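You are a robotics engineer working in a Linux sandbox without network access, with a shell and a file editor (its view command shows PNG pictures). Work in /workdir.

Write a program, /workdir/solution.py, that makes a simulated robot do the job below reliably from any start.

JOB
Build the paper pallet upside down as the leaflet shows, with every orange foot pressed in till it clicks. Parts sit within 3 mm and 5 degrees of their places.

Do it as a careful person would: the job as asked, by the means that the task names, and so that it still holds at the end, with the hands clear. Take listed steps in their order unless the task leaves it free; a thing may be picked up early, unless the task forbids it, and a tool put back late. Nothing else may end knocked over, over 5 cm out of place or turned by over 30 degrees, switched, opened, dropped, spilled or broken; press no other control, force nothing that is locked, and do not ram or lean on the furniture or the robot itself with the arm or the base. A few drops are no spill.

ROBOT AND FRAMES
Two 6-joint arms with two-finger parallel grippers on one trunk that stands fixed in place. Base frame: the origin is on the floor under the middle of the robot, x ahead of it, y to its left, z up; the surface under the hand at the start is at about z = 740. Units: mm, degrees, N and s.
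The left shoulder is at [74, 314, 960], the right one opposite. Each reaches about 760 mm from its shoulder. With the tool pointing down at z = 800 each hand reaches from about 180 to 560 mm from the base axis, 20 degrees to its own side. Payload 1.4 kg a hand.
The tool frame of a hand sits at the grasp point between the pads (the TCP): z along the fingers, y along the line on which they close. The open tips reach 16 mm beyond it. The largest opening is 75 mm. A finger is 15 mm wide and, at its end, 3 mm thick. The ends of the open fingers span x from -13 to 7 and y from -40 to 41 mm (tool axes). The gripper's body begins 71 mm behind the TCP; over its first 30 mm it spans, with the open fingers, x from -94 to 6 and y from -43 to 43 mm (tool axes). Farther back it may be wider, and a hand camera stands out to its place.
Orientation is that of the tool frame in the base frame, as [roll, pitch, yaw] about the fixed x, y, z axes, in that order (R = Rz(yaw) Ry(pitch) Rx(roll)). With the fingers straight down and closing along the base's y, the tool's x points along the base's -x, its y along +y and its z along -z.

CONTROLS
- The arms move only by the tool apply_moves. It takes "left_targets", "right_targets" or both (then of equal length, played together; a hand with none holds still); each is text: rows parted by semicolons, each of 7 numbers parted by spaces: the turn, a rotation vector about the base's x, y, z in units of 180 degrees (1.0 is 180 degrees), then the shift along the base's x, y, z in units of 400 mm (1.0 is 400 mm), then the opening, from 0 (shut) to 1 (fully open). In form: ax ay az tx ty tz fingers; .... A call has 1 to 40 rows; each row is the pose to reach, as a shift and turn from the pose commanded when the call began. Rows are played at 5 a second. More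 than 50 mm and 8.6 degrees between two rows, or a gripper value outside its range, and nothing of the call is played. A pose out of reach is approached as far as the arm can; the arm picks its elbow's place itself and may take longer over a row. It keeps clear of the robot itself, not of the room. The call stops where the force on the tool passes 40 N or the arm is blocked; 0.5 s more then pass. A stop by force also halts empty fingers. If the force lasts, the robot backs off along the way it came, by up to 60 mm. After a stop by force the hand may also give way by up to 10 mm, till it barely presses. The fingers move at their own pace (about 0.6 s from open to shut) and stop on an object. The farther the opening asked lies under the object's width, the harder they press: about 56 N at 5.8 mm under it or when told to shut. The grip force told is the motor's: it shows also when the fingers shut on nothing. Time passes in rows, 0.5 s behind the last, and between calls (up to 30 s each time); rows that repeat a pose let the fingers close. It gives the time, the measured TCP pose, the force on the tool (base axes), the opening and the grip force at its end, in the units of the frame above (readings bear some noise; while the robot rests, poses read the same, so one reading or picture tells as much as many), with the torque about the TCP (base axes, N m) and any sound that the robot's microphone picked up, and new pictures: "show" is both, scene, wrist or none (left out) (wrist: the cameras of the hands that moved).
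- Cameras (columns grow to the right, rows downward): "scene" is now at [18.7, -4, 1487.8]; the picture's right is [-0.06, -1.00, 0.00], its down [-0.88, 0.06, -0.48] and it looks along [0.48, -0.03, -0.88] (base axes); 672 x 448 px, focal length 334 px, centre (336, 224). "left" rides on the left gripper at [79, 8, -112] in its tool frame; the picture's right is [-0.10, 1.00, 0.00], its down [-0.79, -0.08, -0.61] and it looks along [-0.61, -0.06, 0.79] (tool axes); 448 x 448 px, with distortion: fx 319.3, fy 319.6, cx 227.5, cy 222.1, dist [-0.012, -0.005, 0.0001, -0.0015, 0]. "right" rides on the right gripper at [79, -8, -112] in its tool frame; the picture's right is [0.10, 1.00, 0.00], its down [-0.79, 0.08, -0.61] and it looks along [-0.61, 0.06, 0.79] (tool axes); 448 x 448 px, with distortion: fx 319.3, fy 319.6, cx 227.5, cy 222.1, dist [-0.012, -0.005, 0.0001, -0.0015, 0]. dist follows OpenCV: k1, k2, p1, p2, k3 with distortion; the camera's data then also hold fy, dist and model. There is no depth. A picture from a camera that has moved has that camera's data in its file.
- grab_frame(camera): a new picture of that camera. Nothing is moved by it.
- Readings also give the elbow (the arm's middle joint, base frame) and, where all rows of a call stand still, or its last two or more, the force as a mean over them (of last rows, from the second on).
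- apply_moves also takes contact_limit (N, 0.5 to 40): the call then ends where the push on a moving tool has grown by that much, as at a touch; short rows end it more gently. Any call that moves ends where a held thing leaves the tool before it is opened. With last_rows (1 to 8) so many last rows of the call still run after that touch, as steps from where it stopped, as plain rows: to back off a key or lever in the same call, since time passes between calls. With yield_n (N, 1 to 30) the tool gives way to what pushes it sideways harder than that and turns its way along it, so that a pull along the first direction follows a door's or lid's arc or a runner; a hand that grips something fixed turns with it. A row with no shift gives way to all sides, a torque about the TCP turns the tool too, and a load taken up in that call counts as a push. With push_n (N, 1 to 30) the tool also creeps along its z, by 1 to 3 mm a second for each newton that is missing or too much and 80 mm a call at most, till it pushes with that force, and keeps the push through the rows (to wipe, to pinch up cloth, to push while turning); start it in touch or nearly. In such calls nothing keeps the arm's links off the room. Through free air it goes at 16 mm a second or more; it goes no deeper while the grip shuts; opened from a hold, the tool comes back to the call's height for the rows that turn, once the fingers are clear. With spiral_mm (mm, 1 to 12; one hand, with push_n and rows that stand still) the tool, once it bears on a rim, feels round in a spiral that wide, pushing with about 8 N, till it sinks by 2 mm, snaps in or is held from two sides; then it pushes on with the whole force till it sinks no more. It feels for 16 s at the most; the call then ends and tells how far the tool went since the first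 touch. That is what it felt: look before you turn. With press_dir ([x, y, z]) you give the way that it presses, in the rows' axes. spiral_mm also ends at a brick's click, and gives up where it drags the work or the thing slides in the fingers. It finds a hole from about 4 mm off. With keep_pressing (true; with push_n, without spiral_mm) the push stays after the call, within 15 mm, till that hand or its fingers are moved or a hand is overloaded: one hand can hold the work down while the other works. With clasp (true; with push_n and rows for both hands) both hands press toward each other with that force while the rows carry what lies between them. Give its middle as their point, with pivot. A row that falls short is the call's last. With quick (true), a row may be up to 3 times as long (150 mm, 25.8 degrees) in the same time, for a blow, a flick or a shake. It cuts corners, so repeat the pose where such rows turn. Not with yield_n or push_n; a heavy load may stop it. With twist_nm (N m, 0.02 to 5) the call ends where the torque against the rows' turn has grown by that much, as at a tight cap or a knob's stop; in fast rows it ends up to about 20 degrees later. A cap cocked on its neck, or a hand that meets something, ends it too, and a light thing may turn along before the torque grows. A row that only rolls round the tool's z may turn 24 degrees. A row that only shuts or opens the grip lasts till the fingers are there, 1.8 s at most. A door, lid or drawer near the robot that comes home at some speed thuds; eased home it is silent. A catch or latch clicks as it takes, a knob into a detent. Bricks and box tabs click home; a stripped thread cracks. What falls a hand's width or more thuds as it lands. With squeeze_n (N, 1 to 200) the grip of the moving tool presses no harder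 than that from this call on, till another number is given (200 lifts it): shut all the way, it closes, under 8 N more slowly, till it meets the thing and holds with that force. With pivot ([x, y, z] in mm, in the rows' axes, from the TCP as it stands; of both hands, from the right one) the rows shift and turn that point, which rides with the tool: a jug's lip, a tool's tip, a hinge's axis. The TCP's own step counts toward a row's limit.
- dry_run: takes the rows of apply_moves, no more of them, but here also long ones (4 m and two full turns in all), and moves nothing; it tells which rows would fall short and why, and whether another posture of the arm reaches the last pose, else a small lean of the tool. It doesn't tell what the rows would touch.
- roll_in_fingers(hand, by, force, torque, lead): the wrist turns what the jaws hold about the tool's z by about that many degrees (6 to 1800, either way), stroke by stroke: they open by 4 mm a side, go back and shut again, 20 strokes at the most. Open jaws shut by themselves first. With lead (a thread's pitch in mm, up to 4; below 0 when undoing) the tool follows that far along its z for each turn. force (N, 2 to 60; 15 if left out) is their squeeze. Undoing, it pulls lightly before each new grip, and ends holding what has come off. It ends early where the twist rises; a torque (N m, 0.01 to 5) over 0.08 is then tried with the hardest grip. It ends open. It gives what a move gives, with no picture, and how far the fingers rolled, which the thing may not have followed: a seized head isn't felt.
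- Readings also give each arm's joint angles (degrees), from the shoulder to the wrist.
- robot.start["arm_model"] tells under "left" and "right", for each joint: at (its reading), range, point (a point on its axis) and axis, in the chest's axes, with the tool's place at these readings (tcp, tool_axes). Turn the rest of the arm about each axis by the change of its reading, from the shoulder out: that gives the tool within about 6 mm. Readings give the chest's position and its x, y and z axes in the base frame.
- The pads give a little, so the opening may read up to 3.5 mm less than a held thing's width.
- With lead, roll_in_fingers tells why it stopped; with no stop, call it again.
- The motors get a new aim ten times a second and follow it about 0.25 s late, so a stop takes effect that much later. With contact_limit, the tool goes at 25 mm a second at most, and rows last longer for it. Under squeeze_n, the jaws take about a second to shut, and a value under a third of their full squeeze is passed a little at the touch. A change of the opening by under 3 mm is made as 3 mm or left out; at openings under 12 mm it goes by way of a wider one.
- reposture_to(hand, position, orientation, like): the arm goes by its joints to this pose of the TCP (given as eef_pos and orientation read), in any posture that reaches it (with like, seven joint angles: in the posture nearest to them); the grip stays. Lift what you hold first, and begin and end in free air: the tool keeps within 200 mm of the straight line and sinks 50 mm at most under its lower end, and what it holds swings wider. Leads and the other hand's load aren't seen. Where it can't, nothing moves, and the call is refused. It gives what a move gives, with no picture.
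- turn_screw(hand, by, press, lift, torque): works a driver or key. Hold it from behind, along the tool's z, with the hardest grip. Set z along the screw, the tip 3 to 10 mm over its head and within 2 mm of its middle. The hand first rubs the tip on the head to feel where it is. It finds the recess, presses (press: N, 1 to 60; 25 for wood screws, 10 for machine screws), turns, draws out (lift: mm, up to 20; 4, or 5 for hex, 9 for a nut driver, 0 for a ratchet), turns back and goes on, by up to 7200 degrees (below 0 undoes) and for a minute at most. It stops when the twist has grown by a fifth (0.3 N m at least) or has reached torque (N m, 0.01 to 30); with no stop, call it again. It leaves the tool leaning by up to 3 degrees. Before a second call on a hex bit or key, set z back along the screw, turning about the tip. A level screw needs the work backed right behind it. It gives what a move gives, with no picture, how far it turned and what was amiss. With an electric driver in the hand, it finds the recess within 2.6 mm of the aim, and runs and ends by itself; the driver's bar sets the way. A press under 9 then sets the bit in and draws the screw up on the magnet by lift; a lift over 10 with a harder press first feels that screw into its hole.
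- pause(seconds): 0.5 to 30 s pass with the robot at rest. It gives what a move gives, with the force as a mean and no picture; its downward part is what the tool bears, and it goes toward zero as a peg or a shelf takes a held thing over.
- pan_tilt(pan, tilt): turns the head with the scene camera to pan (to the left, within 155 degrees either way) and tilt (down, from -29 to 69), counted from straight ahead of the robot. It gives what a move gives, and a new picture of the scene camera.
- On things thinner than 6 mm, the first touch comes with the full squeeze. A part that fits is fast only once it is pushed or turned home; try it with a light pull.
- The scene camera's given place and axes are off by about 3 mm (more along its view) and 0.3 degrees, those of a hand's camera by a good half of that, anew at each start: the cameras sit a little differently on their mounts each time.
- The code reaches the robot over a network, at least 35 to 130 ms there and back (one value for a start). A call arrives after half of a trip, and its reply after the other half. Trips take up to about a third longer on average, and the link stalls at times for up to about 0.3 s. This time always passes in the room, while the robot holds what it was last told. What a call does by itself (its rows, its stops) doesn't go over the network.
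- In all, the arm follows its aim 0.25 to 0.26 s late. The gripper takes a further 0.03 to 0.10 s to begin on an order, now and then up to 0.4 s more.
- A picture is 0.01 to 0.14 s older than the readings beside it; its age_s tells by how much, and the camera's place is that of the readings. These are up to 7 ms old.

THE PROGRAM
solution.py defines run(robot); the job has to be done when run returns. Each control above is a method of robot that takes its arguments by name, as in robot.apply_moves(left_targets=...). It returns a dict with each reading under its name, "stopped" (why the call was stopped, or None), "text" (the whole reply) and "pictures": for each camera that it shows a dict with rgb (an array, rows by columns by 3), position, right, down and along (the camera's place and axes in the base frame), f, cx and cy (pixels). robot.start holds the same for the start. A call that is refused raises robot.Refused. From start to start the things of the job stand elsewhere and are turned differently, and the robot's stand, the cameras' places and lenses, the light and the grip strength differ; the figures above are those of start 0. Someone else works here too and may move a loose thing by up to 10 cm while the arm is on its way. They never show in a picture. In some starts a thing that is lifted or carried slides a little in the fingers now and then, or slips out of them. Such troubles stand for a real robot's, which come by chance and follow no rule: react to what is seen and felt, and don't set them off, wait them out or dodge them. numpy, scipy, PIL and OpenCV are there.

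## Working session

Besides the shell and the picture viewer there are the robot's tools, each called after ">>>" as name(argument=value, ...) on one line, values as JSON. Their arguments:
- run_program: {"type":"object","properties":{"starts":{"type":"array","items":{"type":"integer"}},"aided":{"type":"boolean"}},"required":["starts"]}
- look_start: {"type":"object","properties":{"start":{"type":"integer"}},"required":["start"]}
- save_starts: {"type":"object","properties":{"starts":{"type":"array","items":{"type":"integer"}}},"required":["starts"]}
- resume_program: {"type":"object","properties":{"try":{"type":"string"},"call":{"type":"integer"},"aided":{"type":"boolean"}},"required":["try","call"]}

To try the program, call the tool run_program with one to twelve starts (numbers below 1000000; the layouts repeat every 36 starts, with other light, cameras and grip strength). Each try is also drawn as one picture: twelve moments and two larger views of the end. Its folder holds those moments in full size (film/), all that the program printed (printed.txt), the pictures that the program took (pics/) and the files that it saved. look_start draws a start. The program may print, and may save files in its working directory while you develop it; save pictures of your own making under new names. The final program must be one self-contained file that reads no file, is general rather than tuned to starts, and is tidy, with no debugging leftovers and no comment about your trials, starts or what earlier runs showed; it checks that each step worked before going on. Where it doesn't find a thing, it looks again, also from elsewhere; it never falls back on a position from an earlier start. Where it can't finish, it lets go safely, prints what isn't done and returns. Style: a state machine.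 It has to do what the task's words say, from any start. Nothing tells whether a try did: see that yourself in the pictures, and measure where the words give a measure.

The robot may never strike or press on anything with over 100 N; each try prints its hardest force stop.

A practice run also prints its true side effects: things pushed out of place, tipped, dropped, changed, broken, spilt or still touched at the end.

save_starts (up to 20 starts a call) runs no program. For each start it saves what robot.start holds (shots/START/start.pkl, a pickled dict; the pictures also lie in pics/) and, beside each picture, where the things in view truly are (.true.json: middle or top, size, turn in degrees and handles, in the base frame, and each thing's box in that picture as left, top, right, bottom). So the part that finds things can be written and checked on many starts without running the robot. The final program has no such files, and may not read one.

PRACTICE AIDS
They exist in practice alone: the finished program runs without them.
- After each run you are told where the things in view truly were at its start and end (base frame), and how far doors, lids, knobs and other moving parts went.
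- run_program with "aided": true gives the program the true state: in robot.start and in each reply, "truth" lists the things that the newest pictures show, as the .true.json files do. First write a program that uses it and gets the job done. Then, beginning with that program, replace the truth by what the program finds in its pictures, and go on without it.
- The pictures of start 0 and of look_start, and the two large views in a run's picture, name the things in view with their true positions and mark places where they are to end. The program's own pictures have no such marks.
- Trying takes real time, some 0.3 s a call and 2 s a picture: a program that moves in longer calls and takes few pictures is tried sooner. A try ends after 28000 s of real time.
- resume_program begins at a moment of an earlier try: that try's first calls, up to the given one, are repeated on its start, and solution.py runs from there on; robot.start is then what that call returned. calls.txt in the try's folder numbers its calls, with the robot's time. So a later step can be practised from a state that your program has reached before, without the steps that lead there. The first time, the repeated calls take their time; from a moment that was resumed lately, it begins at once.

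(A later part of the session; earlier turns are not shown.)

```bash
cd /workdir && cat src/g_pallet.py src/h_planner.py
```

```text
# ------------------------------------------------------------------ pallet

STEPS = ("core", "runner", "foot")
CORE_SEAT = DECK_HALF[2] - RECESS_DEPTH + CORE_HALF
RUNNER_SEAT = CORE_SEAT + CORE_HALF - RUNNER_BORE_DEPTH + RUNNER_HALF[2]
FOOT_SEAT = RUNNER_SEAT + RUNNER_HALF[2] - FLANGE_UNDER
MARKS = {"core": [(0, 0, -CORE_HALF), (0, 0, CORE_HALF)], "runner": [(-HOLE_OUT, 0, 0), (HOLE_OUT, 0, 0)],
         "foot": [(0, 0, FLANGE_UNDER)]}
PLAY = {"core": 1.3, "runner": 1.0, "foot": 0.0}
LET_GO = {"core": 0.0, "runner": 0.0, "foot": 38.0}
FIRST_TOUCH = {"core": RECESS_DEPTH, "runner": RUNNER_BORE_DEPTH, "foot": FOOT_HALF + FLANGE_UNDER - LET_GO["foot"]}


class Slot:
    """A place of the finished pallet, the slots that it rests on, and the part that fills it."""

    def __init__(self, kind, deck, on_deck, supports=()):
        self.kind, self.deck, self.on_deck, self.supports = kind, deck, on_deck, supports
        self.part, self.clicked, self.presses = None, False, 0
        self.seen_empty = False

    @property
    def at(self):
        return self.deck.at @ self.on_deck

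    @property
    def release(self):
        """The pose in which the hand lets the part go."""
        return raised(self.at, LET_GO[self.kind])

    @property
    def aim(self):
        """The pose of release, as the parts beneath truly lie."""
        aim, beneath = self.release, [slot.part for slot in self.supports]
        if self.kind == "runner":
            first, second = (core.place for core in beneath)
            aim = pose(np.r_[(first + second)[:2] / 2, aim[2, 3]], rot_z(heading(second - first)))
        elif self.kind == "foot":
            aim[:2, 3] = min(carry(beneath[0].at, MARKS["runner"]), key=lambda hole: np.linalg.norm(hole - aim[:3, 3]))[:2]
        return aim

    def trial(self, part, failed):
        """The pose to aim the part at, ever farther to alternate sides after so many failed tries."""
        way = rot_z(heading(self.at[:3, 0]) + (180 if self.kind == "runner" else 137) * failed)[:, 0]
        return shifted(nearest_pose(part, self.aim), way * min(1.8 * failed, 1.2 + 0.5 * failed))

    def heights(self, part):
        """How far the part's marks lie above the pose of release."""
        return carry(part.at, MARKS[self.kind])[:, 2] - carry(nearest_pose(part, self.release), MARKS[self.kind])[:, 2]

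    def holds(self, part):
        """Whether the part sits in this slot, as far as pictures can tell."""
        off = carry(part.at, MARKS[self.kind]) - carry(nearest_pose(part, self.at), MARKS[self.kind])
        return np.linalg.norm(off[:, :2], axis=1).max() < 6 and off[:, 2].max() < {"core": 4, "runner": 3, "foot": 8}[self.kind]

    def settled(self, part):
        """The part's pose as far as this slot allows it."""
        middle = np.r_[self.aim[:2, 3], self.at[2, 3]]
        off = (part.place - middle) * [1, 1, 0]
        return pose(middle + unit(off) * min(np.linalg.norm(off), PLAY[self.kind]), rot_z(heading(part.at[:, 0])))

    def guesses(self):
        """The poses that a part may have come to here: seated, on the rim, or caught in it askew."""
        poses = [self.at, raised(self.at, {"core": RECESS_DEPTH, "runner": RUNNER_BORE_DEPTH, "foot": 30}[self.kind])]
        if self.kind == "core":
            poses += [nudged(self.at, np.r_[5 * (way + UP), 15 * np.cross(UP, way)]) for way in SPINS[::4, :3, 0]]
        return poses

    def shows_hole(self, view):
        """Whether the hole for a core shows its grey floor, or the hole for a foot its dark inside."""
        if self.kind == "core":
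            floor = self.at[:3, 3] - CORE_HALF * UP
            return view.sample(view.warmth, view.pixels(floor + 5 * unit((floor - view.eye) * [1, 1, 0]))[None])[0] < 0.35
        top = raised(self.supports[0].part.at, RUNNER_HALF[2])
        light = view.sample(view.light, view.pixels(np.vstack([np.r_[self.aim[:2, 3], top[2, 3]],
                                                               carry(top, [(x, 18, 0) for x in (-70, 0, 70)])])))
        return light[0] < np.median(light[1:]) - 0.75

    @property
    def ready(self):
        return self.part is None and all(support.part for support in self.supports)

    def fill(self, part):
        self.part, self.clicked, self.presses = part, False, 0
        if part:
            part.at = self.settled(part)


def pallet_slots(deck):
    cores = {(x, y): Slot("core", deck, pose((x, y, CORE_SEAT))) for x, y in HOLES}
    runners = {x: Slot("runner", deck, pose((x, 0, RUNNER_SEAT), rot_z(90)), [cores[x, -HOLE_OUT], cores[x, HOLE_OUT]])
               for x in COLUMNS}
    return [*cores.values(), *runners.values()] + [Slot("foot", deck, pose((x, y, FOOT_SEAT)), [runners[x]]) for x, y in HOLES]


def nearest_pose(part, at):
    """Of the poses that look just like `at`, the one nearest to the part's own."""
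    if part.kind in ("deck", "runner"):
        return at if at[:3, 0] @ part.at[:3, 0] > 0 else at @ pose(turn=rot_z(180))
    reversed_ = part.kind == "core" and part.axis @ at[:3, 2] < 0
    return pose(at[:3, 3], swing(part.axis, -at[:3, 2] if reversed_ else at[:3, 2]) @ part.at[:3, :3])


class World:
    """What is known of the table: its outline, the leaflet, the deck, the parts and the pallet's slots."""

    def __init__(self):
        self.outline = self.leaflet = self.deck = self.deck_found = None
        self.parts, self.slots, self.doubted = [], [], []
        self.scene_error, self.jolted = np.eye(4), False

    @property
    def things(self):
        return [thing for thing in (self.deck, self.leaflet) if thing] + self.parts

    def seated(self):
        return [slot.part for slot in self.slots if slot.part]

    def loose(self, kind=None):
        return [part for part in self.parts if part not in self.seated() and kind in (None, part.kind)]

    def missing(self, kind):
        return COUNTS[kind] - sum(part.kind == kind for part in self.parts)

    def ground(self, place):
        """The point of the table or the deck beneath this place."""
        on_deck = self.deck.distance(np.r_[place[:2], self.deck.place[2]]) < 0
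        return np.r_[place[:2], TABLE + 2 * DECK_HALF[2] * on_deck]

    def slot_at(self, part):
        """The slot, ready for its part, at which this part lies; or None."""
        return next((slot for slot in self.slots if slot.kind == part.kind and slot.ready
                     and np.linalg.norm(slot.at[:2, 3] - part.place[:2]) < 20 and part.place[2] > slot.at[2, 3] - 8), None)

    def forget(self, part):
        self.parts.remove(part)
        for slot in self.slots:
            if slot.part is part:
                slot.fill(None)

    def discover(self, view):
        """Finds table, leaflet and deck in a picture of the scene camera, and how that camera sits."""
        self.outline = table_outline(view)
        if self.outline is None:
            return False
        survey = Survey(view, self.outline)
        self.leaflet = survey.leaflet()
        self.deck = survey.find("deck", self.things)
        if self.deck:
            given = view.camera
            mount = Freedom(None, view.eye, np.diag([2.5, 2.5, 4, 0.25, 0.25, 0.25]))
            Fit(view, [self.deck], [mount, Freedom.level([self.deck], 20, 2)]).refine((3, 2, 2))
            self.scene_error, view.camera = inverse(given) @ view.camera, given
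            self.slots, self.deck_found = pallet_slots(self.deck), self.deck.place.copy()
        return self.deck is not None

    def follow_deck(self, survey):
        """Notices if the deck has been moved; tells whether it was found."""
        deck, riders = Part("deck", self.deck.at), self.seated()
        fit = Fit(survey.view, [deck], [Freedom.level([deck], 4, 1.5)], self.parts).refine((4, 3, 2, 2))
        if fit.share(deck) < 0.55:
            deck = survey.find("deck", [thing for thing in self.things if thing not in [self.deck] + riders])
            if deck is None:
                return False
        motion = nearest_pose(self.deck, deck.at) @ inverse(self.deck.at)
        corners = self.deck.hulls()[0]
        say("deck", np.abs(carry(motion, corners) - corners).max(), fit.share(fit.parts[0]))  #DEV
        if np.abs(carry(motion, corners) - corners).max() > 1.5:
            for thing in [self.deck] + riders:
                thing.at = motion @ thing.at
        self.jolted = False
        return True

    def follow_seated(self, view):
        """Forgets the parts that have left their slots."""
        for slot in self.slots[::-1]:
            if slot.part and not any(slot in other.supports for other in self.slots if other.part):
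                part = Part(slot.kind, slot.part.at)
                fit = Fit(view, [part], [Freedom.level([part], 1.5, 1)], [thing for thing in self.things if thing is not slot.part])
                if slot.shows_hole(view) if slot.kind == "foot" else fit.refine((3, 2, 2)).contradicts(part):
                    say("lost", part.kind, slot.part.place, "seated", fit.shown, fit.matched)  #DEV
                    self.forget(slot.part)

    def follow_loose(self, view, held):
        """Fits the loose parts to a picture, and forgets those that aren't where they were."""
        for part in [part for part in self.loose() if part not in held]:
            at = part.at
            fit = Fit(view, [part], [Freedom.level([part], 4, 4)], self.things).refine((3, 2, 2))
            if np.linalg.norm(part.place - at[:3, 3]) < 3:
                part.at = at
            if fit.shown[0] > 12 and fit.share(part) < 0.6:
                say("lost", part.kind, at[:3, 3], fit.shown, fit.matched)  #DEV
                self.forget(part)

    def seek_in_slot(self, view, slot):
        """The part that lies unknown at this slot, or None."""
        if any(part.distance(slot.at[:3, 3]) < 10 for part in self.loose()) or slot.kind != "runner" and slot.shows_hole(view):
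            return None
        parts = [Part(slot.kind, at) for at in slot.guesses()]
        shares = [Fit(view, [part], [Freedom.level([part], 1.5, 1.5)], self.things).refine((2, 2)).share(part) for part in parts]
        shares[0] += 0.15
        if slot.kind == "foot" or max(shares) > (0.75 if slot.kind == "runner" else 0.6):
            say("found in slot", slot.kind, slot.at[:3, 3], np.array(shares) * 100)  #DEV
            return parts[np.argmax(shares)]
        return None

    def seek_parts(self, survey):
        """Looks for the missing parts: in the slots, then on the table and the deck."""
        for slot in self.slots:
            part = slot.ready and not slot.seen_empty and self.missing(slot.kind) and self.seek_in_slot(survey.view, slot)
            if part:
                self.parts.append(part)
        for kind in ("foot", "runner", "core"):
            while self.missing(kind):
                part = survey.find(kind, self.things, self.doubted)
                if part is None:
                    break
                say("found", part.kind, part.place, part.axis, round(survey.last, 2))  #DEV
                part.seen_from = survey.view.eye
                self.parts.append(part)

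    def update(self, view, held):
        """Brings all up to date from a picture of the scene camera; tells whether the deck was found."""
        if self.deck is None and not self.discover(view):
            return False
        view.camera = view.camera @ self.scene_error
        survey = Survey(view, self.outline)
        if not self.follow_deck(survey):
            return False
        self.follow_seated(view)
        self.follow_loose(view, held)
        self.seek_parts(survey)
        return True


# ---------------------------------------------------------------- planning

RELAY_COST, RAKE_COST = 0.9, 0.6
ROLLING_RADIUS, EASY_REACH, MOST_DECK_SHIFT = 204.0, 570.0, 41.0
RAKE_TURNS = np.array([rot_z(yaw) @ rot_y(-lean) @ DOWN @ rot_z(roll)
                       for yaw in (-20, 0, 20) for lean in range(22, 77, 6) for roll in range(-90, 91, 30)])


class Planner:
    """Chooses the next transfer: straight to a slot, by way of a free spot, or to get at a part."""

    def __init__(self, arms, world):
        self.arms, self.world = arms, world
        self.fetched = []

    def nearest_arm(self, place):
        return min(self.arms, key=lambda arm: np.linalg.norm(place - arm_base(arm.side)))

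    def stand(self, part, things, cost=0.0, grasps=None):
        obstacles = [thing for thing in things if thing is not part] + ROBOT_BODY
        return Stand(part, self.arms, grasps or GRASPS[part.kind], obstacles, cost)

    def target(self, slot, things):
        """The stand in a slot. A foot is held so that the camera sees its end and the hole."""
        stand = self.stand(Part(slot.kind, slot.release), things)
        if slot.kind == "foot":
            stand.costs += [np.inf if not -57 < grasp.lean < 15 else 0.04 * max(grasp.lean + 6, 0) for _, grasp in stand.options]
        return stand

    def free_spots(self, things, room):
        """Spots of the table with this much room round them, the roomiest of each patch, with their room."""
        spots = []
        for corner in [np.array([x, y, TABLE]) for x in (300, 440, 580) for y in range(-600, 601, 150)]:
            patch = level_grid(corner, 70, 14).reshape(-1, 3)
            gaps = np.min([thing.distance(patch + 15 * UP) for thing in things + ROBOT_BODY], axis=0)
            gaps = np.minimum(gaps, depth_inside(self.world.outline, patch) - 30)
            best = (np.minimum(gaps, room + 40) - 0.05 * np.linalg.norm(patch - corner, axis=1)).argmax()
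            if gaps[best] > room:
                spots.append((patch[best], gaps[best]))
        return spots

    def relays(self, kind):
        """Stands in which the part is upright and can be taken afresh, also by the other arm."""
        deck, things = self.world.deck, self.world.things
        height = {"core": CORE_HALF, "runner": RUNNER_HALF[2], "foot": FOOT_HALF}[kind]
        lanes = [(a + b) / 2 for a, b in zip(COLUMNS, COLUMNS[1:])]
        poses = [(deck.at @ pose((x, y, DECK_HALF[2] + height), rot_z(90)), 0.3 * (kind == "foot"))
                 for x in lanes for y in ((0,) if kind == "runner" else (-90, 0, 90))]
        if kind != "runner":
            poses += [(pose(spot + height * UP), 0.3 * math.exp((50 - gap) / 20))
                      for spot, gap in self.free_spots(things, 50) if abs(spot[1]) < 520]
        others = [thing for thing in things if thing is not deck]
        return [self.stand(Part(kind, at), things, RELAY_COST + cost) for at, cost in poses
                if clearance(raised(at, 15)[None], part_balls(Part(kind, at)), others)[0] > 12]

    def route(self, parts, slots):
        """The cost and the first transfer of the best route from one of these parts to one of these slots."""
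        things = self.world.things
        if slots[0].kind == "runner" and parts:
            base = arm_base(self.nearest_arm(np.mean([part.place for part in self.world.loose("runner")], axis=0)).side)
            slots = [max(slots, key=lambda slot: np.linalg.norm(slot.at[:3, 3] - base))]
        targets = [self.target(slot, [thing for thing in things if [thing] != parts]) for slot in slots]
        sources = [self.stand(part, things, part.failures) for part in parts]
        sources = [source for source in sources if np.isfinite(source.costs).any()]
        cost, first = cheapest_route(sources, [], targets)
        if sources and cost > 2 * RELAY_COST + 1:
            cost, first = cheapest_route(sources, self.relays(slots[0].kind), targets)
        if first:
            first.slot = next((slot for slot in slots if np.allclose(slot.release, first.goal)), None)
        return cost, first

    def placement(self, part, arm, grasp, take, spots, others):
        """The transfer that sets the part, held at this tool pose, down on the handiest of these spots."""
        across = unit(take[:3, 1] - part.axis * (take[:3, 1] @ part.axis))
        level = np.array([np.cross(across, part.axis), across, part.axis]) @ part.at[:3, :3]
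        rests = [(sense * tilt, height) for tilt, height in RESTS[part.kind][:2] for sense in ((1, -1) if tilt else (1,))]
        rests += [(180, CORE_HALF)] * (part.kind == "core")
        rests = [pose(height * UP, rot_y(tilt) @ level) for tilt, height in rests]
        rests.append(shifted(nearest_pose(part, part.at_rest(0)), -part.place * [1, 1, 0]))
        goals = np.array([pose(spot, rot_z(turn)) @ rest for spot, _ in spots for rest in rests for turn in range(0, 360, 20)])
        puts, out = goals @ inverse(part.at) @ take, (goals[:, :3, 3] - arm_base(arm.side))[:, :2]
        costs = np.repeat([math.exp((48 - gap) / 20) for _, gap in spots], len(goals) // len(spots))
        costs += ((np.linalg.norm(out, axis=1) - 400) / 130) ** 2 + 0.4 * (1 + (unit(out) * goals[:, :2, 2]).sum(axis=1))
        costs += 3.0 * (part.kind == "core") * (np.abs(goals[:, 2, 2]) < 0.5)
        costs += 0.5 * reach_costs(arm, puts, grasp.opening, others + ROBOT_BODY)
        for best in np.argsort(costs)[:np.isfinite(costs).sum()]:
            if clearance(raised(goals[best], 8)[None], part_balls(part), others)[0] > 0:
                return Transfer(part, arm, grasp, take, puts[best], costs[best], goals[best])
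        return None

    def spots_for(self, part, others):
        return self.free_spots(others, 60 if part.kind == "runner" else 48)

    def set_aside(self, hand, grasp):
        """The transfer that frees a hand of what it holds, or None."""
        part = Part(hand.held.kind, hand.tool @ hand.hold)
        others = [thing for thing in self.world.things if thing is not hand.held]
        spots = self.spots_for(part, others)
        return self.placement(part, hand, grasp, hand.tool, spots, others) if spots else None

    def fetch(self, part, things, away_from=None):
        """The transfer that sets the part down where it is easy to take, or None."""
        others = [thing for thing in things if thing is not part]
        stand = Stand(part, self.arms, AWKWARD_GRASPS[part.kind], things + ROBOT_BODY)
        spots = [(spot, gap) for spot, gap in self.spots_for(part, others)
                 if away_from is None or np.linalg.norm(spot - away_from) > 200]
        best, order = None, np.argsort(stand.costs)
        for option in np.r_[order[:6], order[6:120:8]] if spots else ():
            if stand.costs[option] + 0.3 < (best.cost if best else np.inf):
                transfer = self.placement(part, *stand.options[option], stand.tools[option], spots, others)
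                if transfer:
                    transfer.cost += stand.costs[option]
                    best = transfer if best is None or transfer.cost < best.cost else best
        rake = self.rake(part, others) if away_from is None and not (best and best.cost < 2.2) else None
        return min(filter(None, (best, rake)), key=lambda transfer: transfer.cost, default=None)

    def rake_ways(self, part, home, others):
        """Costs, directions and lengths of the best clear ways home; a lying foot rolls round in a circle."""
        lengths, ways = np.arange(15, 226, 15), []
        if part.kind == "foot" and abs(part.axis[2]) < 0.8:
            apex = pose(part.place - ROLLING_RADIUS * part.axis)
            tracks = [(unit(sense * np.cross(UP, part.axis) + 0.3 * unit(home)), 0.0,
                       [apex @ pose(turn=rot_z(sense * angle)) @ inverse(apex) @ part.at for angle in np.degrees(lengths / ROLLING_RADIUS)])
                      for sense in (-1, 1)]
        else:
            tracks = [(way, 3 * (way @ part.axis) ** 2, [shifted(part.at, length * way) for length in lengths[:6]])
                      for way in [rot_z(angle) @ unit(home) for angle in range(-48, 49, 12)]]
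        for way, cost, poses in tracks:
            gaps = clearance(raised(poses, 8), part_balls(part), others)
            clear = np.cumprod(gaps > min(gaps[0], 2) - 1).sum()
            gains = np.linalg.norm(home) - np.linalg.norm((part.place + home - np.array(poses)[:clear, :3, 3])[:, :2], axis=1)
            if clear >= 3 and gains.max() > 15:
                ways.append((cost + 30 / gains.max() + 0.02 * max(40 - gains[:6].max(), 0), way, lengths[clear - 1]))
        return sorted(ways, key=lambda way: way[0])[:2]

    def rake(self, part, others):
        """The stroke of the shut fingers, over a far part or in a core's bore, that draws it nearer; or None."""
        arm = self.nearest_arm(part.place)
        home = (arm_base(arm.side) - part.place) * [1, 1, 0]
        if part.kind == "runner" or np.linalg.norm(home) < 600:
            return None
        upright, balls, best = abs(part.axis[2]) > 0.8, hand_balls(arm.side, 0), None
        top = part.place + UP * (part.bounds()[1][2] - part.place[2] if upright else SOLIDS[part.kind][0][0][0])
        by_bore = upright and part.kind == "core"
        hooks = np.array([(-short, 8, 1.5 + short / 8) for short in (0, 4, 8)] if by_bore else
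                         [(behind, depth, 25 / behind - depth / 30) for behind in (32, 40, 48, 56) for depth in (3, 10, 17)])
        turns = rot_z(heading(-home)) @ RAKE_TURNS
        for way_cost, way, length in self.rake_ways(part, home, others):
            tips = np.array([pose(top - behind * way - depth * UP, turn) for behind, depth, _ in hooks for turn in turns])
            tools, (behind, depth, costs) = tips @ pose(-FINGER_END * UP), np.repeat(hooks, len(turns), axis=0).T
            costs = RAKE_COST + costs + way_cost + 0.35 * reach_costs(arm, tools, 0, others + ROBOT_BODY)
            options = np.argsort(costs)[:np.isfinite(costs).sum()]
            if len(options) and not by_bore:
                options = options[clearance(tools[options], balls, [part]) > -2]
            for option in options[:60]:
                stroke = 60 if by_bore else min(length + 15, 2 * behind[option])
                twist = np.r_[stroke * way - (21 - depth[option]) * UP, 12 * np.cross(unit(home), UP)]
                path = np.array([nudged(tips[option], share * twist) for share in (0.25, 0.5, 0.75, 1)]) @ pose(-FINGER_END * UP)
                if (costs[option] < (best.cost if best else np.inf) and clearance(path, balls, others).min() > 1
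                        and not arm.calibration.overreach(path).any()):
                    best = Transfer(part, arm, STROKE, tools[option], path[-1], costs[option], shifted(part.at, 0.6 * stroke * way))
        return best

    def ways_to_fetch(self, part):
        """Costs and transfers that bring a part within easy reach, or clear a neighbour out of its way."""
        things, fetch = self.world.things, self.fetch(part, self.world.things)
        again = 2.5 * self.fetched.count(part) + part.failures
        ways = [(fetch.cost + again, fetch)] if fetch else []
        if not fetch or fetch.cost + again > 4:
            others = [other for other in self.world.loose() if 0 < np.linalg.norm(other.place - part.place) < 230]
            for other in sorted(others, key=lambda other: np.linalg.norm(other.place - part.place))[:3]:
                fetch = self.fetch(other, things, part.place)
                if fetch:
                    freed = self.fetch(part, [thing for thing in things if thing is not other])
                    own = 0.5 * fetch.cost + 2.5 * self.fetched.count(other) + other.failures
                    ways.append((own + again + (freed.cost if freed else 12), fetch))
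        return ways

    def walled_in(self):
        """The loose feet that would be much harder to take once cores and runners stand on the deck."""
        world = self.world
        fixed = [thing for thing in world.things if thing.kind not in STEPS] + ROBOT_BODY
        built = [Part(slot.kind, slot.at) for slot in world.slots]

        def cost(foot, obstacles):
            return min(Stand(foot, self.arms, AWKWARD_GRASPS["foot"], obstacles + [foot]).costs.min(), 20)

        return [foot for foot in world.loose("foot") if world.deck.distance(foot.place) < 130 and foot not in self.fetched
                and cost(foot, fixed + built) > max(cost(foot, fixed) + 0.7, 1.8)]

    def in_the_way(self, slots):
        """The loose parts that lie where the parts of these slots have to go."""
        points = np.vstack([carry(raised(slot.at, up), part_balls(slot)[:, :3]) for slot in slots for up in (0, 30)])
        room = 12 if slots[0].kind == "runner" else 28
        return [part for part in self.world.loose() if part.distance(points).min() < room]

    def next_transfer(self, slots):
        """What to move next so that one of these slots gets filled, or None."""
        ways = [] if self.world.seated() else [way for foot in self.walled_in() for way in self.ways_to_fetch(foot)]
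        ways = [way for way in ways if way[0] < 10]
        if not ways:
            parts = self.in_the_way(slots)[:1] or self.world.loose(slots[0].kind)
            ways = [self.route([part for part in parts if part.kind == slots[0].kind], slots)]
            if ways[0][0] > 6.5:
                ways += [(cost + 3.5, fetch) for part in parts for cost, fetch in self.ways_to_fetch(part)]
        cost, best = min(ways, key=lambda way: way[0])
        return best if np.isfinite(cost) else None

    def hardest_slot(self, deck):
        """The cost of the hardest slot with the deck lying so; far out, the arm also presses weakly."""
        things, worst = [deck] + [thing for thing in self.world.things if thing.kind == "leaflet"], 0.0
        for slot in pallet_slots(deck):
            out = min(np.linalg.norm((slot.at[:3, 3] - arm_base(side))[:2]) for side in SIDES)
            worst = max(worst, min(self.target(slot, things).costs.min(), 20), (out - EASY_REACH) / 20)
            things.append(Part(slot.kind, slot.at))
        return worst

    def deck_pull(self):
        """If a slot is hardly within reach: the short pull at one of the deck's holes that helps most; else None."""
        world, deck = self.world, self.world.deck
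        others = [thing for thing in world.things if thing is not deck] + ROBOT_BODY
        least, best = self.hardest_slot(deck) - 0.4, None
        for x, y in HOLES if least > 1.5 else ():
            way, hole = unit(deck.at[:3, :3] @ [x, y, 0]), Part("foot", deck.at @ pose((x, y, -FOOT_HALF - 3)))
            stand = Stand(hole, self.arms, [grasp for grasp in PRESSES if abs(grasp.lean) < 20], others)
            option = stand.costs.argmin()
            for length in (10, 20, 30, 40) if np.isfinite(stand.costs[option]) else ():
                moved = Part("deck", shifted(deck.at, length * way))
                met = [other for other in others if min(moved.distance(hull).min() for hull in other.hulls()) < 3
                       or other.distance(moved.hulls()[0]).min() < 3]
                if (np.linalg.norm(moved.place - world.deck_found) > MOST_DECK_SHIFT or any(other.kind not in STEPS for other in met)
                        or depth_inside(world.outline, carry(moved.at, np.c_[HOLES, np.zeros(6)])).min() < 10):
                    continue
                cost = self.hardest_slot(moved) + 0.3 * len(met) + 0.05 * stand.costs[option]
                if cost < least:
                    hook = stand.tools[option]
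                    least, best = cost, Transfer(deck, *stand.options[option], hook, shifted(hook, length * way), cost, moved.at)
        return best

    def press(self, slot):
        """The arm and the tool pose with which to press a foot, with the wrist as near above it as can be; or None."""
        stand = self.stand(slot.part, self.world.things, grasps=PRESSES)
        wrists = np.array([arm_chain(arm.side, arm.calibration.joints(tool))[1][2]
                           for (arm, _), tool in zip(stand.options, stand.tools)])
        costs = stand.costs + ((wrists - slot.part.place)[:, :2] ** 2).sum(axis=1) / 55 ** 2
        option = costs.argmin()
        return (stand.options[option][0], stand.tools[option]) if np.isfinite(costs[option]) else None
```

```bash
cd /workdir && cat src/i_hand.py
```

```text
# -------------------------------------------------------------------- hand

PARKED = np.array([-75.0, 0, 95, 85, 90, -30])
SQUEEZE = 25.0
WIDE = (10, 6, 4, 3, 2, 2)
SWEEP = [(330, 0, 0), (480, 40, 15), (590, 150, 35), (600, 380, 35), (500, 580, 25), (420, 300, 5), (270, 560, 0), (250, 250, -10)]


class Entry:
    """How a kind of part goes in: tipped about its end, so that one edge catches, then slid home and set upright."""

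    def __init__(self, end, lean, start, finish, within):
        self.end, self.lean, self.start, self.finish, self.within = pose(end * UP), lean, start, finish, within

    def pose(self, level, way, along, height, lean=1.0):
        """The pose of the part's end: so far along the way, with its lowest edge so high."""
        edge = CORE_RADIUS * math.sin(math.radians(lean * self.lean)) * np.linalg.norm(way)
        return nudged(level @ self.end, np.r_[along * way + (height + edge) * UP, lean * self.lean * np.cross(UP, way)])


ENTRIES = {"core": Entry(-CORE_HALF, 12, -2.5, 1.5, 2.2), "runner": Entry(-RUNNER_HALF[2], 8, 1.2, -1.0, 1.2),
           "foot": Entry(-FOOT_HALF, 0, 0, 0, 1.4)}


class Hand(Arm):
    """An arm with its camera and the part that it holds."""

    def __init__(self, link, side, world):
        super().__init__(link, side)
        self.world = world
        self.held = self.hold = self.sight = None

    @property
    def obstacles(self):
        return [thing for thing in self.world.things if thing is not self.held] + ROBOT_BODY

    def view(self):
        """A picture from the hand with the gripper masked, and the camera's pose on the tool."""
        view, tool = self.link.view(self.side), self.tool
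        mount = inverse(self.read_pose()) @ view.camera
        view.camera = tool @ mount
        finger = [(x, y, z) for z, back, front, inner, outer in finger_rows(self.width)
                  for x in (back, front + 1) for y in (inner - 2, outer + 2)]
        finger += [(x, self.width / 2 + y, FINGER_END + 2) for x in (-7, 7) for y in (-2, 5)]
        body = [(x, y, z) for x in (-96, 8) for y in (-62, 62) for z in (-62, -90)]
        for solid in (finger, np.array(finger) * [1, -1, 1], body):
            paint(view.free, view.pixels(carry(tool, solid)), 0)
        return view, mount

    def follow_held(self, view):
        """Fits the held part's pose between the fingers, then masks it."""
        part, tool = self.held, self.tool
        axes = np.kron(np.eye(2), tool[:3, :3].T)
        spreads = ([1.5, 2, 1.5, 0.7, 1.5, 0.7], [10 if part.kind == "runner" else 6, 2, 6, 3, 10, 3])
        part.at = tool @ self.hold
        best_fit(view, part, [Freedom([part], tool[:3, 3], axes * np.c_[spread]) for spread in spreads], self.world.things)
        self.hold = inverse(tool) @ part.at
        view.free[widened(view.covered_by(part), 2) > 0] = 0

    def fit_surroundings(self, view, loaded):
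        """Fits the camera and the things near it, leaving out parts that don't match; also tells if most did."""
        world, tool = self.world, self.tool
        doubt = self.calibration.doubt(self.q, self.way) + loaded * np.diag([1.5, 1.5, 2.5, 0.3, 0.3, 0.3]) ** 2
        camera = Freedom(None, tool[:3, 3], np.linalg.cholesky(doubt).T)
        parts = [part for part in world.parts if part is not self.held and np.linalg.norm(part.place - tool[:3, 3]) < 300]
        screens = [thing for thing in world.things if thing is not self.held and thing not in [world.deck] + parts]
        expected = 0
        for attempt in range(3):
            riders = [part for part in parts if part in world.seated()]
            freedoms = [Freedom.level([world.deck] + riders, 2, 0.5)] * world.jolted
            freedoms += [Freedom.level([part], *((0.7, 0.3) if part in riders else (3, 3))) for part in parts]
            fit = Fit(view, [world.deck] + parts, [camera] + freedoms, screens)
            (fit.search() if np.trace(doubt[:3, :3]) > 60 else fit).refine(WIDE)
            expected = max(expected, fit.shown.sum())
            wrong = [part for part, shown in zip(parts, fit.shown[1:]) if shown > 3 and fit.count(part) < 0.55 * shown]
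            if not wrong or attempt == 2:
                break
            fit.undo()
            parts, screens = [part for part in parts if part not in wrong], screens + wrong
        return fit, not fit.contradicts(world.deck) and (expected < 25 or fit.matched.sum() > 0.35 * expected)

    def look(self, loaded=False):
        """Learns from a picture where the tool and the things round it truly are; looks twice if it makes no sense."""
        world, deck_before = self.world, self.world.deck.at
        for last in (False, True):
            view, mount = self.view()
            if self.held:
                self.follow_held(view)
            fit, plausible = self.fit_surroundings(view, loaded)
            note("look", view, fit)  #DEV
            say("   look" + " IMPLAUSIBLE" * (not plausible), " ".join("%s%d/%d" % (p.kind[0], m, s) for p, m, s in zip(fit.parts, fit.matched, fit.shown) if s), twist_between(self.tool, view.camera @ inverse(mount)))  #DEV
            if plausible or last:
                break
            fit.undo()
            self.calibration.distrust()
            self.link.call("pause", seconds=0.5)
        if fit.contradicts(world.deck):
            fit.undo()
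            raise Mishap("the deck is not where it was")
        seen, self.sight = view.camera @ inverse(mount), fit
        for part in world.seated():
            if part not in fit.parts:
                part.at = world.deck.at @ inverse(deck_before) @ part.at
        if not loaded:
            self.calibration.learn(self.q, self.way, seen, fit.covariance(fit.freedoms[0]))
        if self.held:
            self.held.at = seen @ self.hold

    def inspect(self, part):
        """Fits a part to the last picture, allowing that it is raised or tilted; tells whether it is there."""
        tilt, slot = 2 if part.kind == "runner" else 6, self.world.slot_at(part)
        best = (0.0, part.at)
        for at in [part.at] + ([nearest_pose(part, at) for at in slot.guesses()] if slot else []):
            part.at = at
            freedoms = [Freedom.level([part], 1.5, 0.7, 0.5), Freedom.level([part], 3, 2, 4, tilt),
                        Freedom.level([part], 7, 4, 5, 2 * tilt)]
            share = best_fit(self.sight.view, part, freedoms[part.kind == "runner":], self.world.things)
            best = (share, part.at) if share > best[0] + 0.07 else best
            if best[0] > 0.75:
                break
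        part.at = best[1]
        return best[0] > (0.8 if slot and slot.kind == "core" and slot.shows_hole(self.sight.view) else 0.6)

    def inspect_propped(self, part):
        """Tries whether a part lies on or against others; tells whether it was found so."""
        best = (0.6, None)
        for at in part.propped():
            guess = Part(part.kind, at)
            fit = Fit(self.sight.view, [guess], [Freedom.level([guess], 5, 4, 7, 8)],
                      [thing for thing in self.world.things if thing is not part]).refine(WIDE)
            if fit.count(guess) > 25 and guess.bottom > TABLE - 6:
                best = max(best, (fit.share(guess), guess.at), key=lambda match: match[0])
        say("   propped", best[0], best[1] is not None and twist_between(part.at, best[1]))  #DEV
        if best[1] is not None:
            part.at, part.seen_from = best[1], None
        return best[1] is not None

    def find(self, part):
        """Makes sure where a loose part lies; one that is not there is forgotten."""
        self.look()
        world, slot = self.world, self.world.slot_at(part)
        if not slot:
            if part in self.sight.parts and self.sight.share(part) > 0.7:
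                return
            others = [thing for thing in world.things if thing is not part]
            survey = Survey(self.sight.view, world.outline)
            found, quality = survey.likeliest(part.kind, survey.evidence(part.kind, others), world.ground(part.place), others)
            say("   refound", quality, found and (found.place, found.axis))  #DEV
            if quality > 0.72:
                part.at = nearest_pose(part, found.at)
                return
        if not self.inspect(part) and not self.inspect_propped(part):
            world.forget(part)
            world.doubted.append(part.place)
            if slot:
                slot.seen_empty = True
            raise Mishap("a %s is not where it was" % part.kind)

    def sweep(self):
        """Looks over this side of the table from above for the missing parts, till one is found."""
        world, known = self.world, len(self.world.parts)
        for x, y, lean in SWEEP:
            place = np.array([x, y * SIDES[self.side], TABLE + 200])
            tool = pose(place, rot_z(heading(place - arm_base(self.side))) @ rot_y(-lean) @ DOWN)
            if len(world.parts) == known and np.isfinite(reach_costs(self, tool[None], self.opening, self.obstacles)[0]):
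                self.travel(tool)
                self.look()
                world.seek_parts(Survey(self.sight.view, world.outline))
        self.park()

    def travel(self, goal):
        """Goes to a tool pose by the lowest way that keeps clear of all things."""
        balls = hand_balls(self.side, max(self.width, self.opening))
        if self.held:
            load = part_balls(self.held)
            balls = np.vstack([balls, np.c_[carry(self.hold, load[:, :3]), load[:, 3]]])
        start, ways = self.tool, []
        for level in min(start[2, 3], goal[2, 3]) + np.arange(0, 301, 30):
            first, last = (raised(end, max(0.0, level - end[2, 3])) for end in (start, goal))
            rise, sink = self.line(start, first, 25), self.line(last, goal, 20)
            over = self.calibration.joints(last)
            path = np.clip([self.q] + rise + list(np.linspace(rise[-1], over, 24)) + sink, JOINT_LOW + 2, JOINT_HIGH - 2)
            tools = np.array([self.calibration.tool(q) for q in path])
            gaps = clearance(tools, balls, self.obstacles)
            run = np.r_[0, np.cumsum(np.linalg.norm(np.diff(tools[:, :3, 3], axis=0), axis=1))]
            wanted = np.minimum(22, np.minimum(gaps[0] + 0.15 * run, gaps[-1] + 0.15 * (run[-1] - run)))
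            ways.append(((gaps - wanted).min(), np.vstack([path[1:len(rise) + 3], path[[-len(sink) - 1]], path[-len(sink) - 1:]])))
            if ways[-1][0] > -2:
                break
        lack, path = max(ways, key=lambda way: way[0])
        if lack < -2: say("   tight way", round(lack, 1))  #DEV
        if lack < -18:
            raise Mishap("the %s arm finds no clear way" % self.side)
        self.follow(path, rest=2)

    def park(self):
        if np.abs(self.q - PARKED).max() > 5:
            self.travel(self.calibration.tool(PARKED))
        if self.held:
            self.held.at = self.tool @ self.hold

    def approach(self, goal, within):
        """Goes in to a pose, and once more with its miss taken off if it comes to rest too far from it."""
        start = self.tool
        self.glide(goal, 6, free=False)
        miss = goal[:3, 3] - self.tool[:3, 3]
        say("   approach", miss)  #DEV
        if np.linalg.norm(miss) > within:
            self.glide(nudged(goal, 0.6 * twist_between(goal, start)), 8, free=False)
            self.glide(shifted(goal, np.clip(miss, -6, 6)), 6, free=False)
            say("   again", goal[:3, 3] - self.tool[:3, 3])  #DEV

    def take(self, transfer):
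        """Grips and lifts the part that has just been found."""
        part, grasp = transfer.part, transfer.grasp
        grip = inverse(transfer.origin) @ transfer.take
        goal, change = part.at @ grip, twist_between(transfer.origin, part.at)
        gap = clearance(np.array([goal, backed_off(goal, 0.35)]), hand_balls(self.side, self.opening), self.obstacles).min()
        say("   found", change, "gap", round(gap, 1))  #DEV
        if np.linalg.norm(change[:3]) > 20 or np.linalg.norm(change[3:]) > 15 or gap < -3:
            raise Mishap("a %s lies otherwise than planned" % part.kind)
        self.glide(backed_off(goal, 0.35))
        self.look()
        if part not in self.sight.parts and Fit(self.sight.view, [part], [Freedom.level([part], 2, 2)],
                                                self.world.things).refine().contradicts(part):
            raise Mishap("a %s is gone from before the fingers" % part.kind)
        self.approach(part.at @ grip, 3.0)
        self.grip(0, 6, squeeze_n=SQUEEZE)
        say("   gripped", self.width)  #DEV
        if not grasp.width - 7 < self.width < grasp.width + 5 + abs(grasp.skew) / 3:
            self.let_go(grasp.opening)
            raise Mishap("the fingers missed a %s" % part.kind)
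        self.held, self.hold = part, inverse(self.tool) @ part.at
        self.hold = nudged(self.hold, np.r_[0, -self.hold[1, 3], 0, 0, 0, 0] * (not grasp.skew))
        self.glide(raised(self.tool, 70))
        self.look()

    def let_go(self, opening):
        self.grip(opening)
        self.held = None
        self.glide(backed_off(self.tool))

    def set_down(self, goal, put, opening):
        """Puts the held part down on a level surface, much as planned."""
        part = self.held
        self.travel(raised(put, 45))
        self.look()
        rest = Part(part.kind, put @ self.hold)
        if abs(goal[2, 2]) > 0.9:
            rest.at = nearest_pose(rest, goal)
        floor = Part(part.kind, goal).bottom
        rest.at = raised(rest.at, floor - rest.bottom)
        for sink in (3, 8):
            self.glide(raised(rest.at, -sink) @ inverse(self.hold), 5, free=False)
            self.look(loaded=True)
            say("   down", twist_between(rest.at, part.at), round(part.bottom - floor, 1))  #DEV
            if part.bottom < floor + 2:
                break
        part.at = part.at_rest(floor)
        self.let_go(opening)

    def way_in(self, slot):
        """The direction in which the held part can best be tipped over its slot; zero if in none."""
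        level, entry = nearest_pose(self.held, slot.aim), ENTRIES[slot.kind]
        ways = [sense * level[:3, 1] for sense in (-1, 1)] if slot.kind == "runner" else SPINS[::2, :3, 0]
        tools = np.array([entry.pose(level, way, 0, 0) for way in ways]) @ inverse(self.hold @ entry.end)
        costs = reach_costs(self, tools, self.width, self.obstacles)
        return ways[costs.argmin()] if entry.lean and np.isfinite(costs.min()) else np.zeros(3)

    def seat(self, slot, put):
        """Brings the held part into its slot, trying again with each miss taken off; tells whether it is in."""
        part, entry, touch = self.held, ENTRIES[slot.kind], FIRST_TOUCH[slot.kind]
        self.travel(raised(put, touch + 45))
        self.look()
        way, offset, misses, tries = self.way_in(slot), np.zeros(6), 0, 0
        say("   way", way, way @ self.tool[:3, :3])  #DEV
        for attempt in range(20):
            level = slot.trial(part, tries)
            command = nudged(entry.pose(level, way, entry.start, touch + 4), offset) @ inverse(self.hold @ entry.end)
            joints = self.calibration.joints(command)
            self.descend(command, 16)
            self.look()
            level, grip = slot.trial(part, tries), inverse(self.hold @ entry.end)
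            miss = twist_between(entry.pose(level, way, entry.start, touch + 4), part.at @ entry.end)
            error = twist_between(self.calibration.tool(joints) @ inverse(grip), part.at @ entry.end)
            offset += (-error - offset) * (0.7 if attempt else 1) * [1, 1, 1, 0, 0, slot.kind == "runner"]
            off = np.linalg.norm(miss[:2]) + HOLE_OUT * abs(math.radians(miss[5])) * (slot.kind == "runner")
            say("   hover", attempt, "miss", miss, "error", error, self.force)  #DEV
            compare(self, part)  #DEV
            if error[2] > 10:
                return False
            misses += 1
            if off > entry.within * (0.8 + 0.2 * misses):
                continue
            depth = touch - 12 if slot.kind == "foot" else -3
            steps = [(entry.start, depth, 1), (entry.finish, depth, 1), (0, depth, 0)] if way.any() else [(0, depth, 0)]
            poses = [self.tool] + [entry.pose(level, way, *step) @ grip for step in steps]
            poses[1] = shifted(poses[1], miss[:3] * [1, 1, 0])
            self.follow([q for a, b in zip(poses, poses[1:]) for q in self.line(a, b, 3.5)], free=False)
            self.world.jolted, misses, tries = True, 0, tries + 1
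            self.look(loaded=True)
            say("   peck", attempt, twist_between(nearest_pose(part, slot.aim), part.at), slot.heights(part), self.force)  #DEV
            compare(self, part)  #DEV
            if slot.heights(part).max() < touch - (3.5 if slot.kind == "runner" else 6):
                if slot.kind == "foot":
                    self.glide(raised(poses[-1], -depth), 6, free=False)
                return True
            if tries > 6:
                break
        return False

    def press(self, slot, tool):
        """Presses a foot with the shut fingers, harder and harder till it clicks; tells whether it did."""
        touch = inverse(slot.part.at) @ tool
        self.opening = 0
        self.travel(backed_off(tool, 0.6))
        self.look()
        tool = slot.part.at @ touch
        self.glide(raised(tool, 22))
        self.approach(raised(tool, 7), 3.5)
        self.glide(raised(self.tool, -10), 3, free=False)
        light, clicks = self.aim, self.link.clicks
        with suppress(Mishap):  # The arm stops by itself where it can press no harder.
            for force in range(12, 37, 2 + 2 * slot.presses):
                self.play([light + self.bearing(force)] * 2)
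                say("   force", force, self.force)  #DEV
                if self.link.clicks > clicks or np.linalg.norm(self.force) > 34:
                    break
            self.play([light] * 2)
        self.glide(backed_off(tool, 0.6))
        return self.link.clicks > clicks

    def rake(self, transfer):
        """Strokes the part that has just been found toward the robot."""
        moved = transfer.part.place - transfer.origin[:3, 3]
        if np.linalg.norm(moved) > 20:
            raise Mishap("a %s lies otherwise than planned" % transfer.part.kind)
        self.glide(raised(shifted(transfer.take, moved), 25))
        self.look()
        moved = transfer.part.place - transfer.origin[:3, 3]
        self.glide(raised(shifted(transfer.take, moved), -3), 4, free=False)
        say("   hooked", transfer.take[:3, 3] + moved - self.tool[:3, 3], self.force)  #DEV
        self.link.view(self.side)  #DEV
        self.glide(shifted(transfer.put, moved), 4, free=False)
        say("   raked", transfer.put[:3, 3] + moved - self.tool[:3, 3], self.force)  #DEV
        self.link.view(self.side)  #DEV
        self.glide(raised(self.tool, 70))

    def pull(self, transfer):
        """Draws the deck along with the shut fingers in one of its holes, making up for what the wrist yields."""
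        self.opening = 0
        self.travel(raised(transfer.take, 70))
        self.look()
        self.glide(raised(transfer.take, 35))
        self.approach(raised(transfer.take, 20), 3.0)
        self.glide(transfer.take, 5, free=False)
        way = unit((transfer.put - transfer.take)[:3, 3])
        goal, extra = shifted(transfer.put, (RECESS_RADIUS - 5) * way), 0.0
        for _ in range(3):
            self.glide(shifted(goal, extra * way), 4, free=False)
            short = (goal - self.tool)[:3, 3] @ way
            say("   pulled", short, goal[:3, 3] - self.tool[:3, 3], self.force)  #DEV
            if short < 4:
                break
            extra = min(extra + short, 30)
        self.glide(shifted(self.tool, -8 * way), 4, free=False)
        self.glide(raised(self.tool, 80))
```

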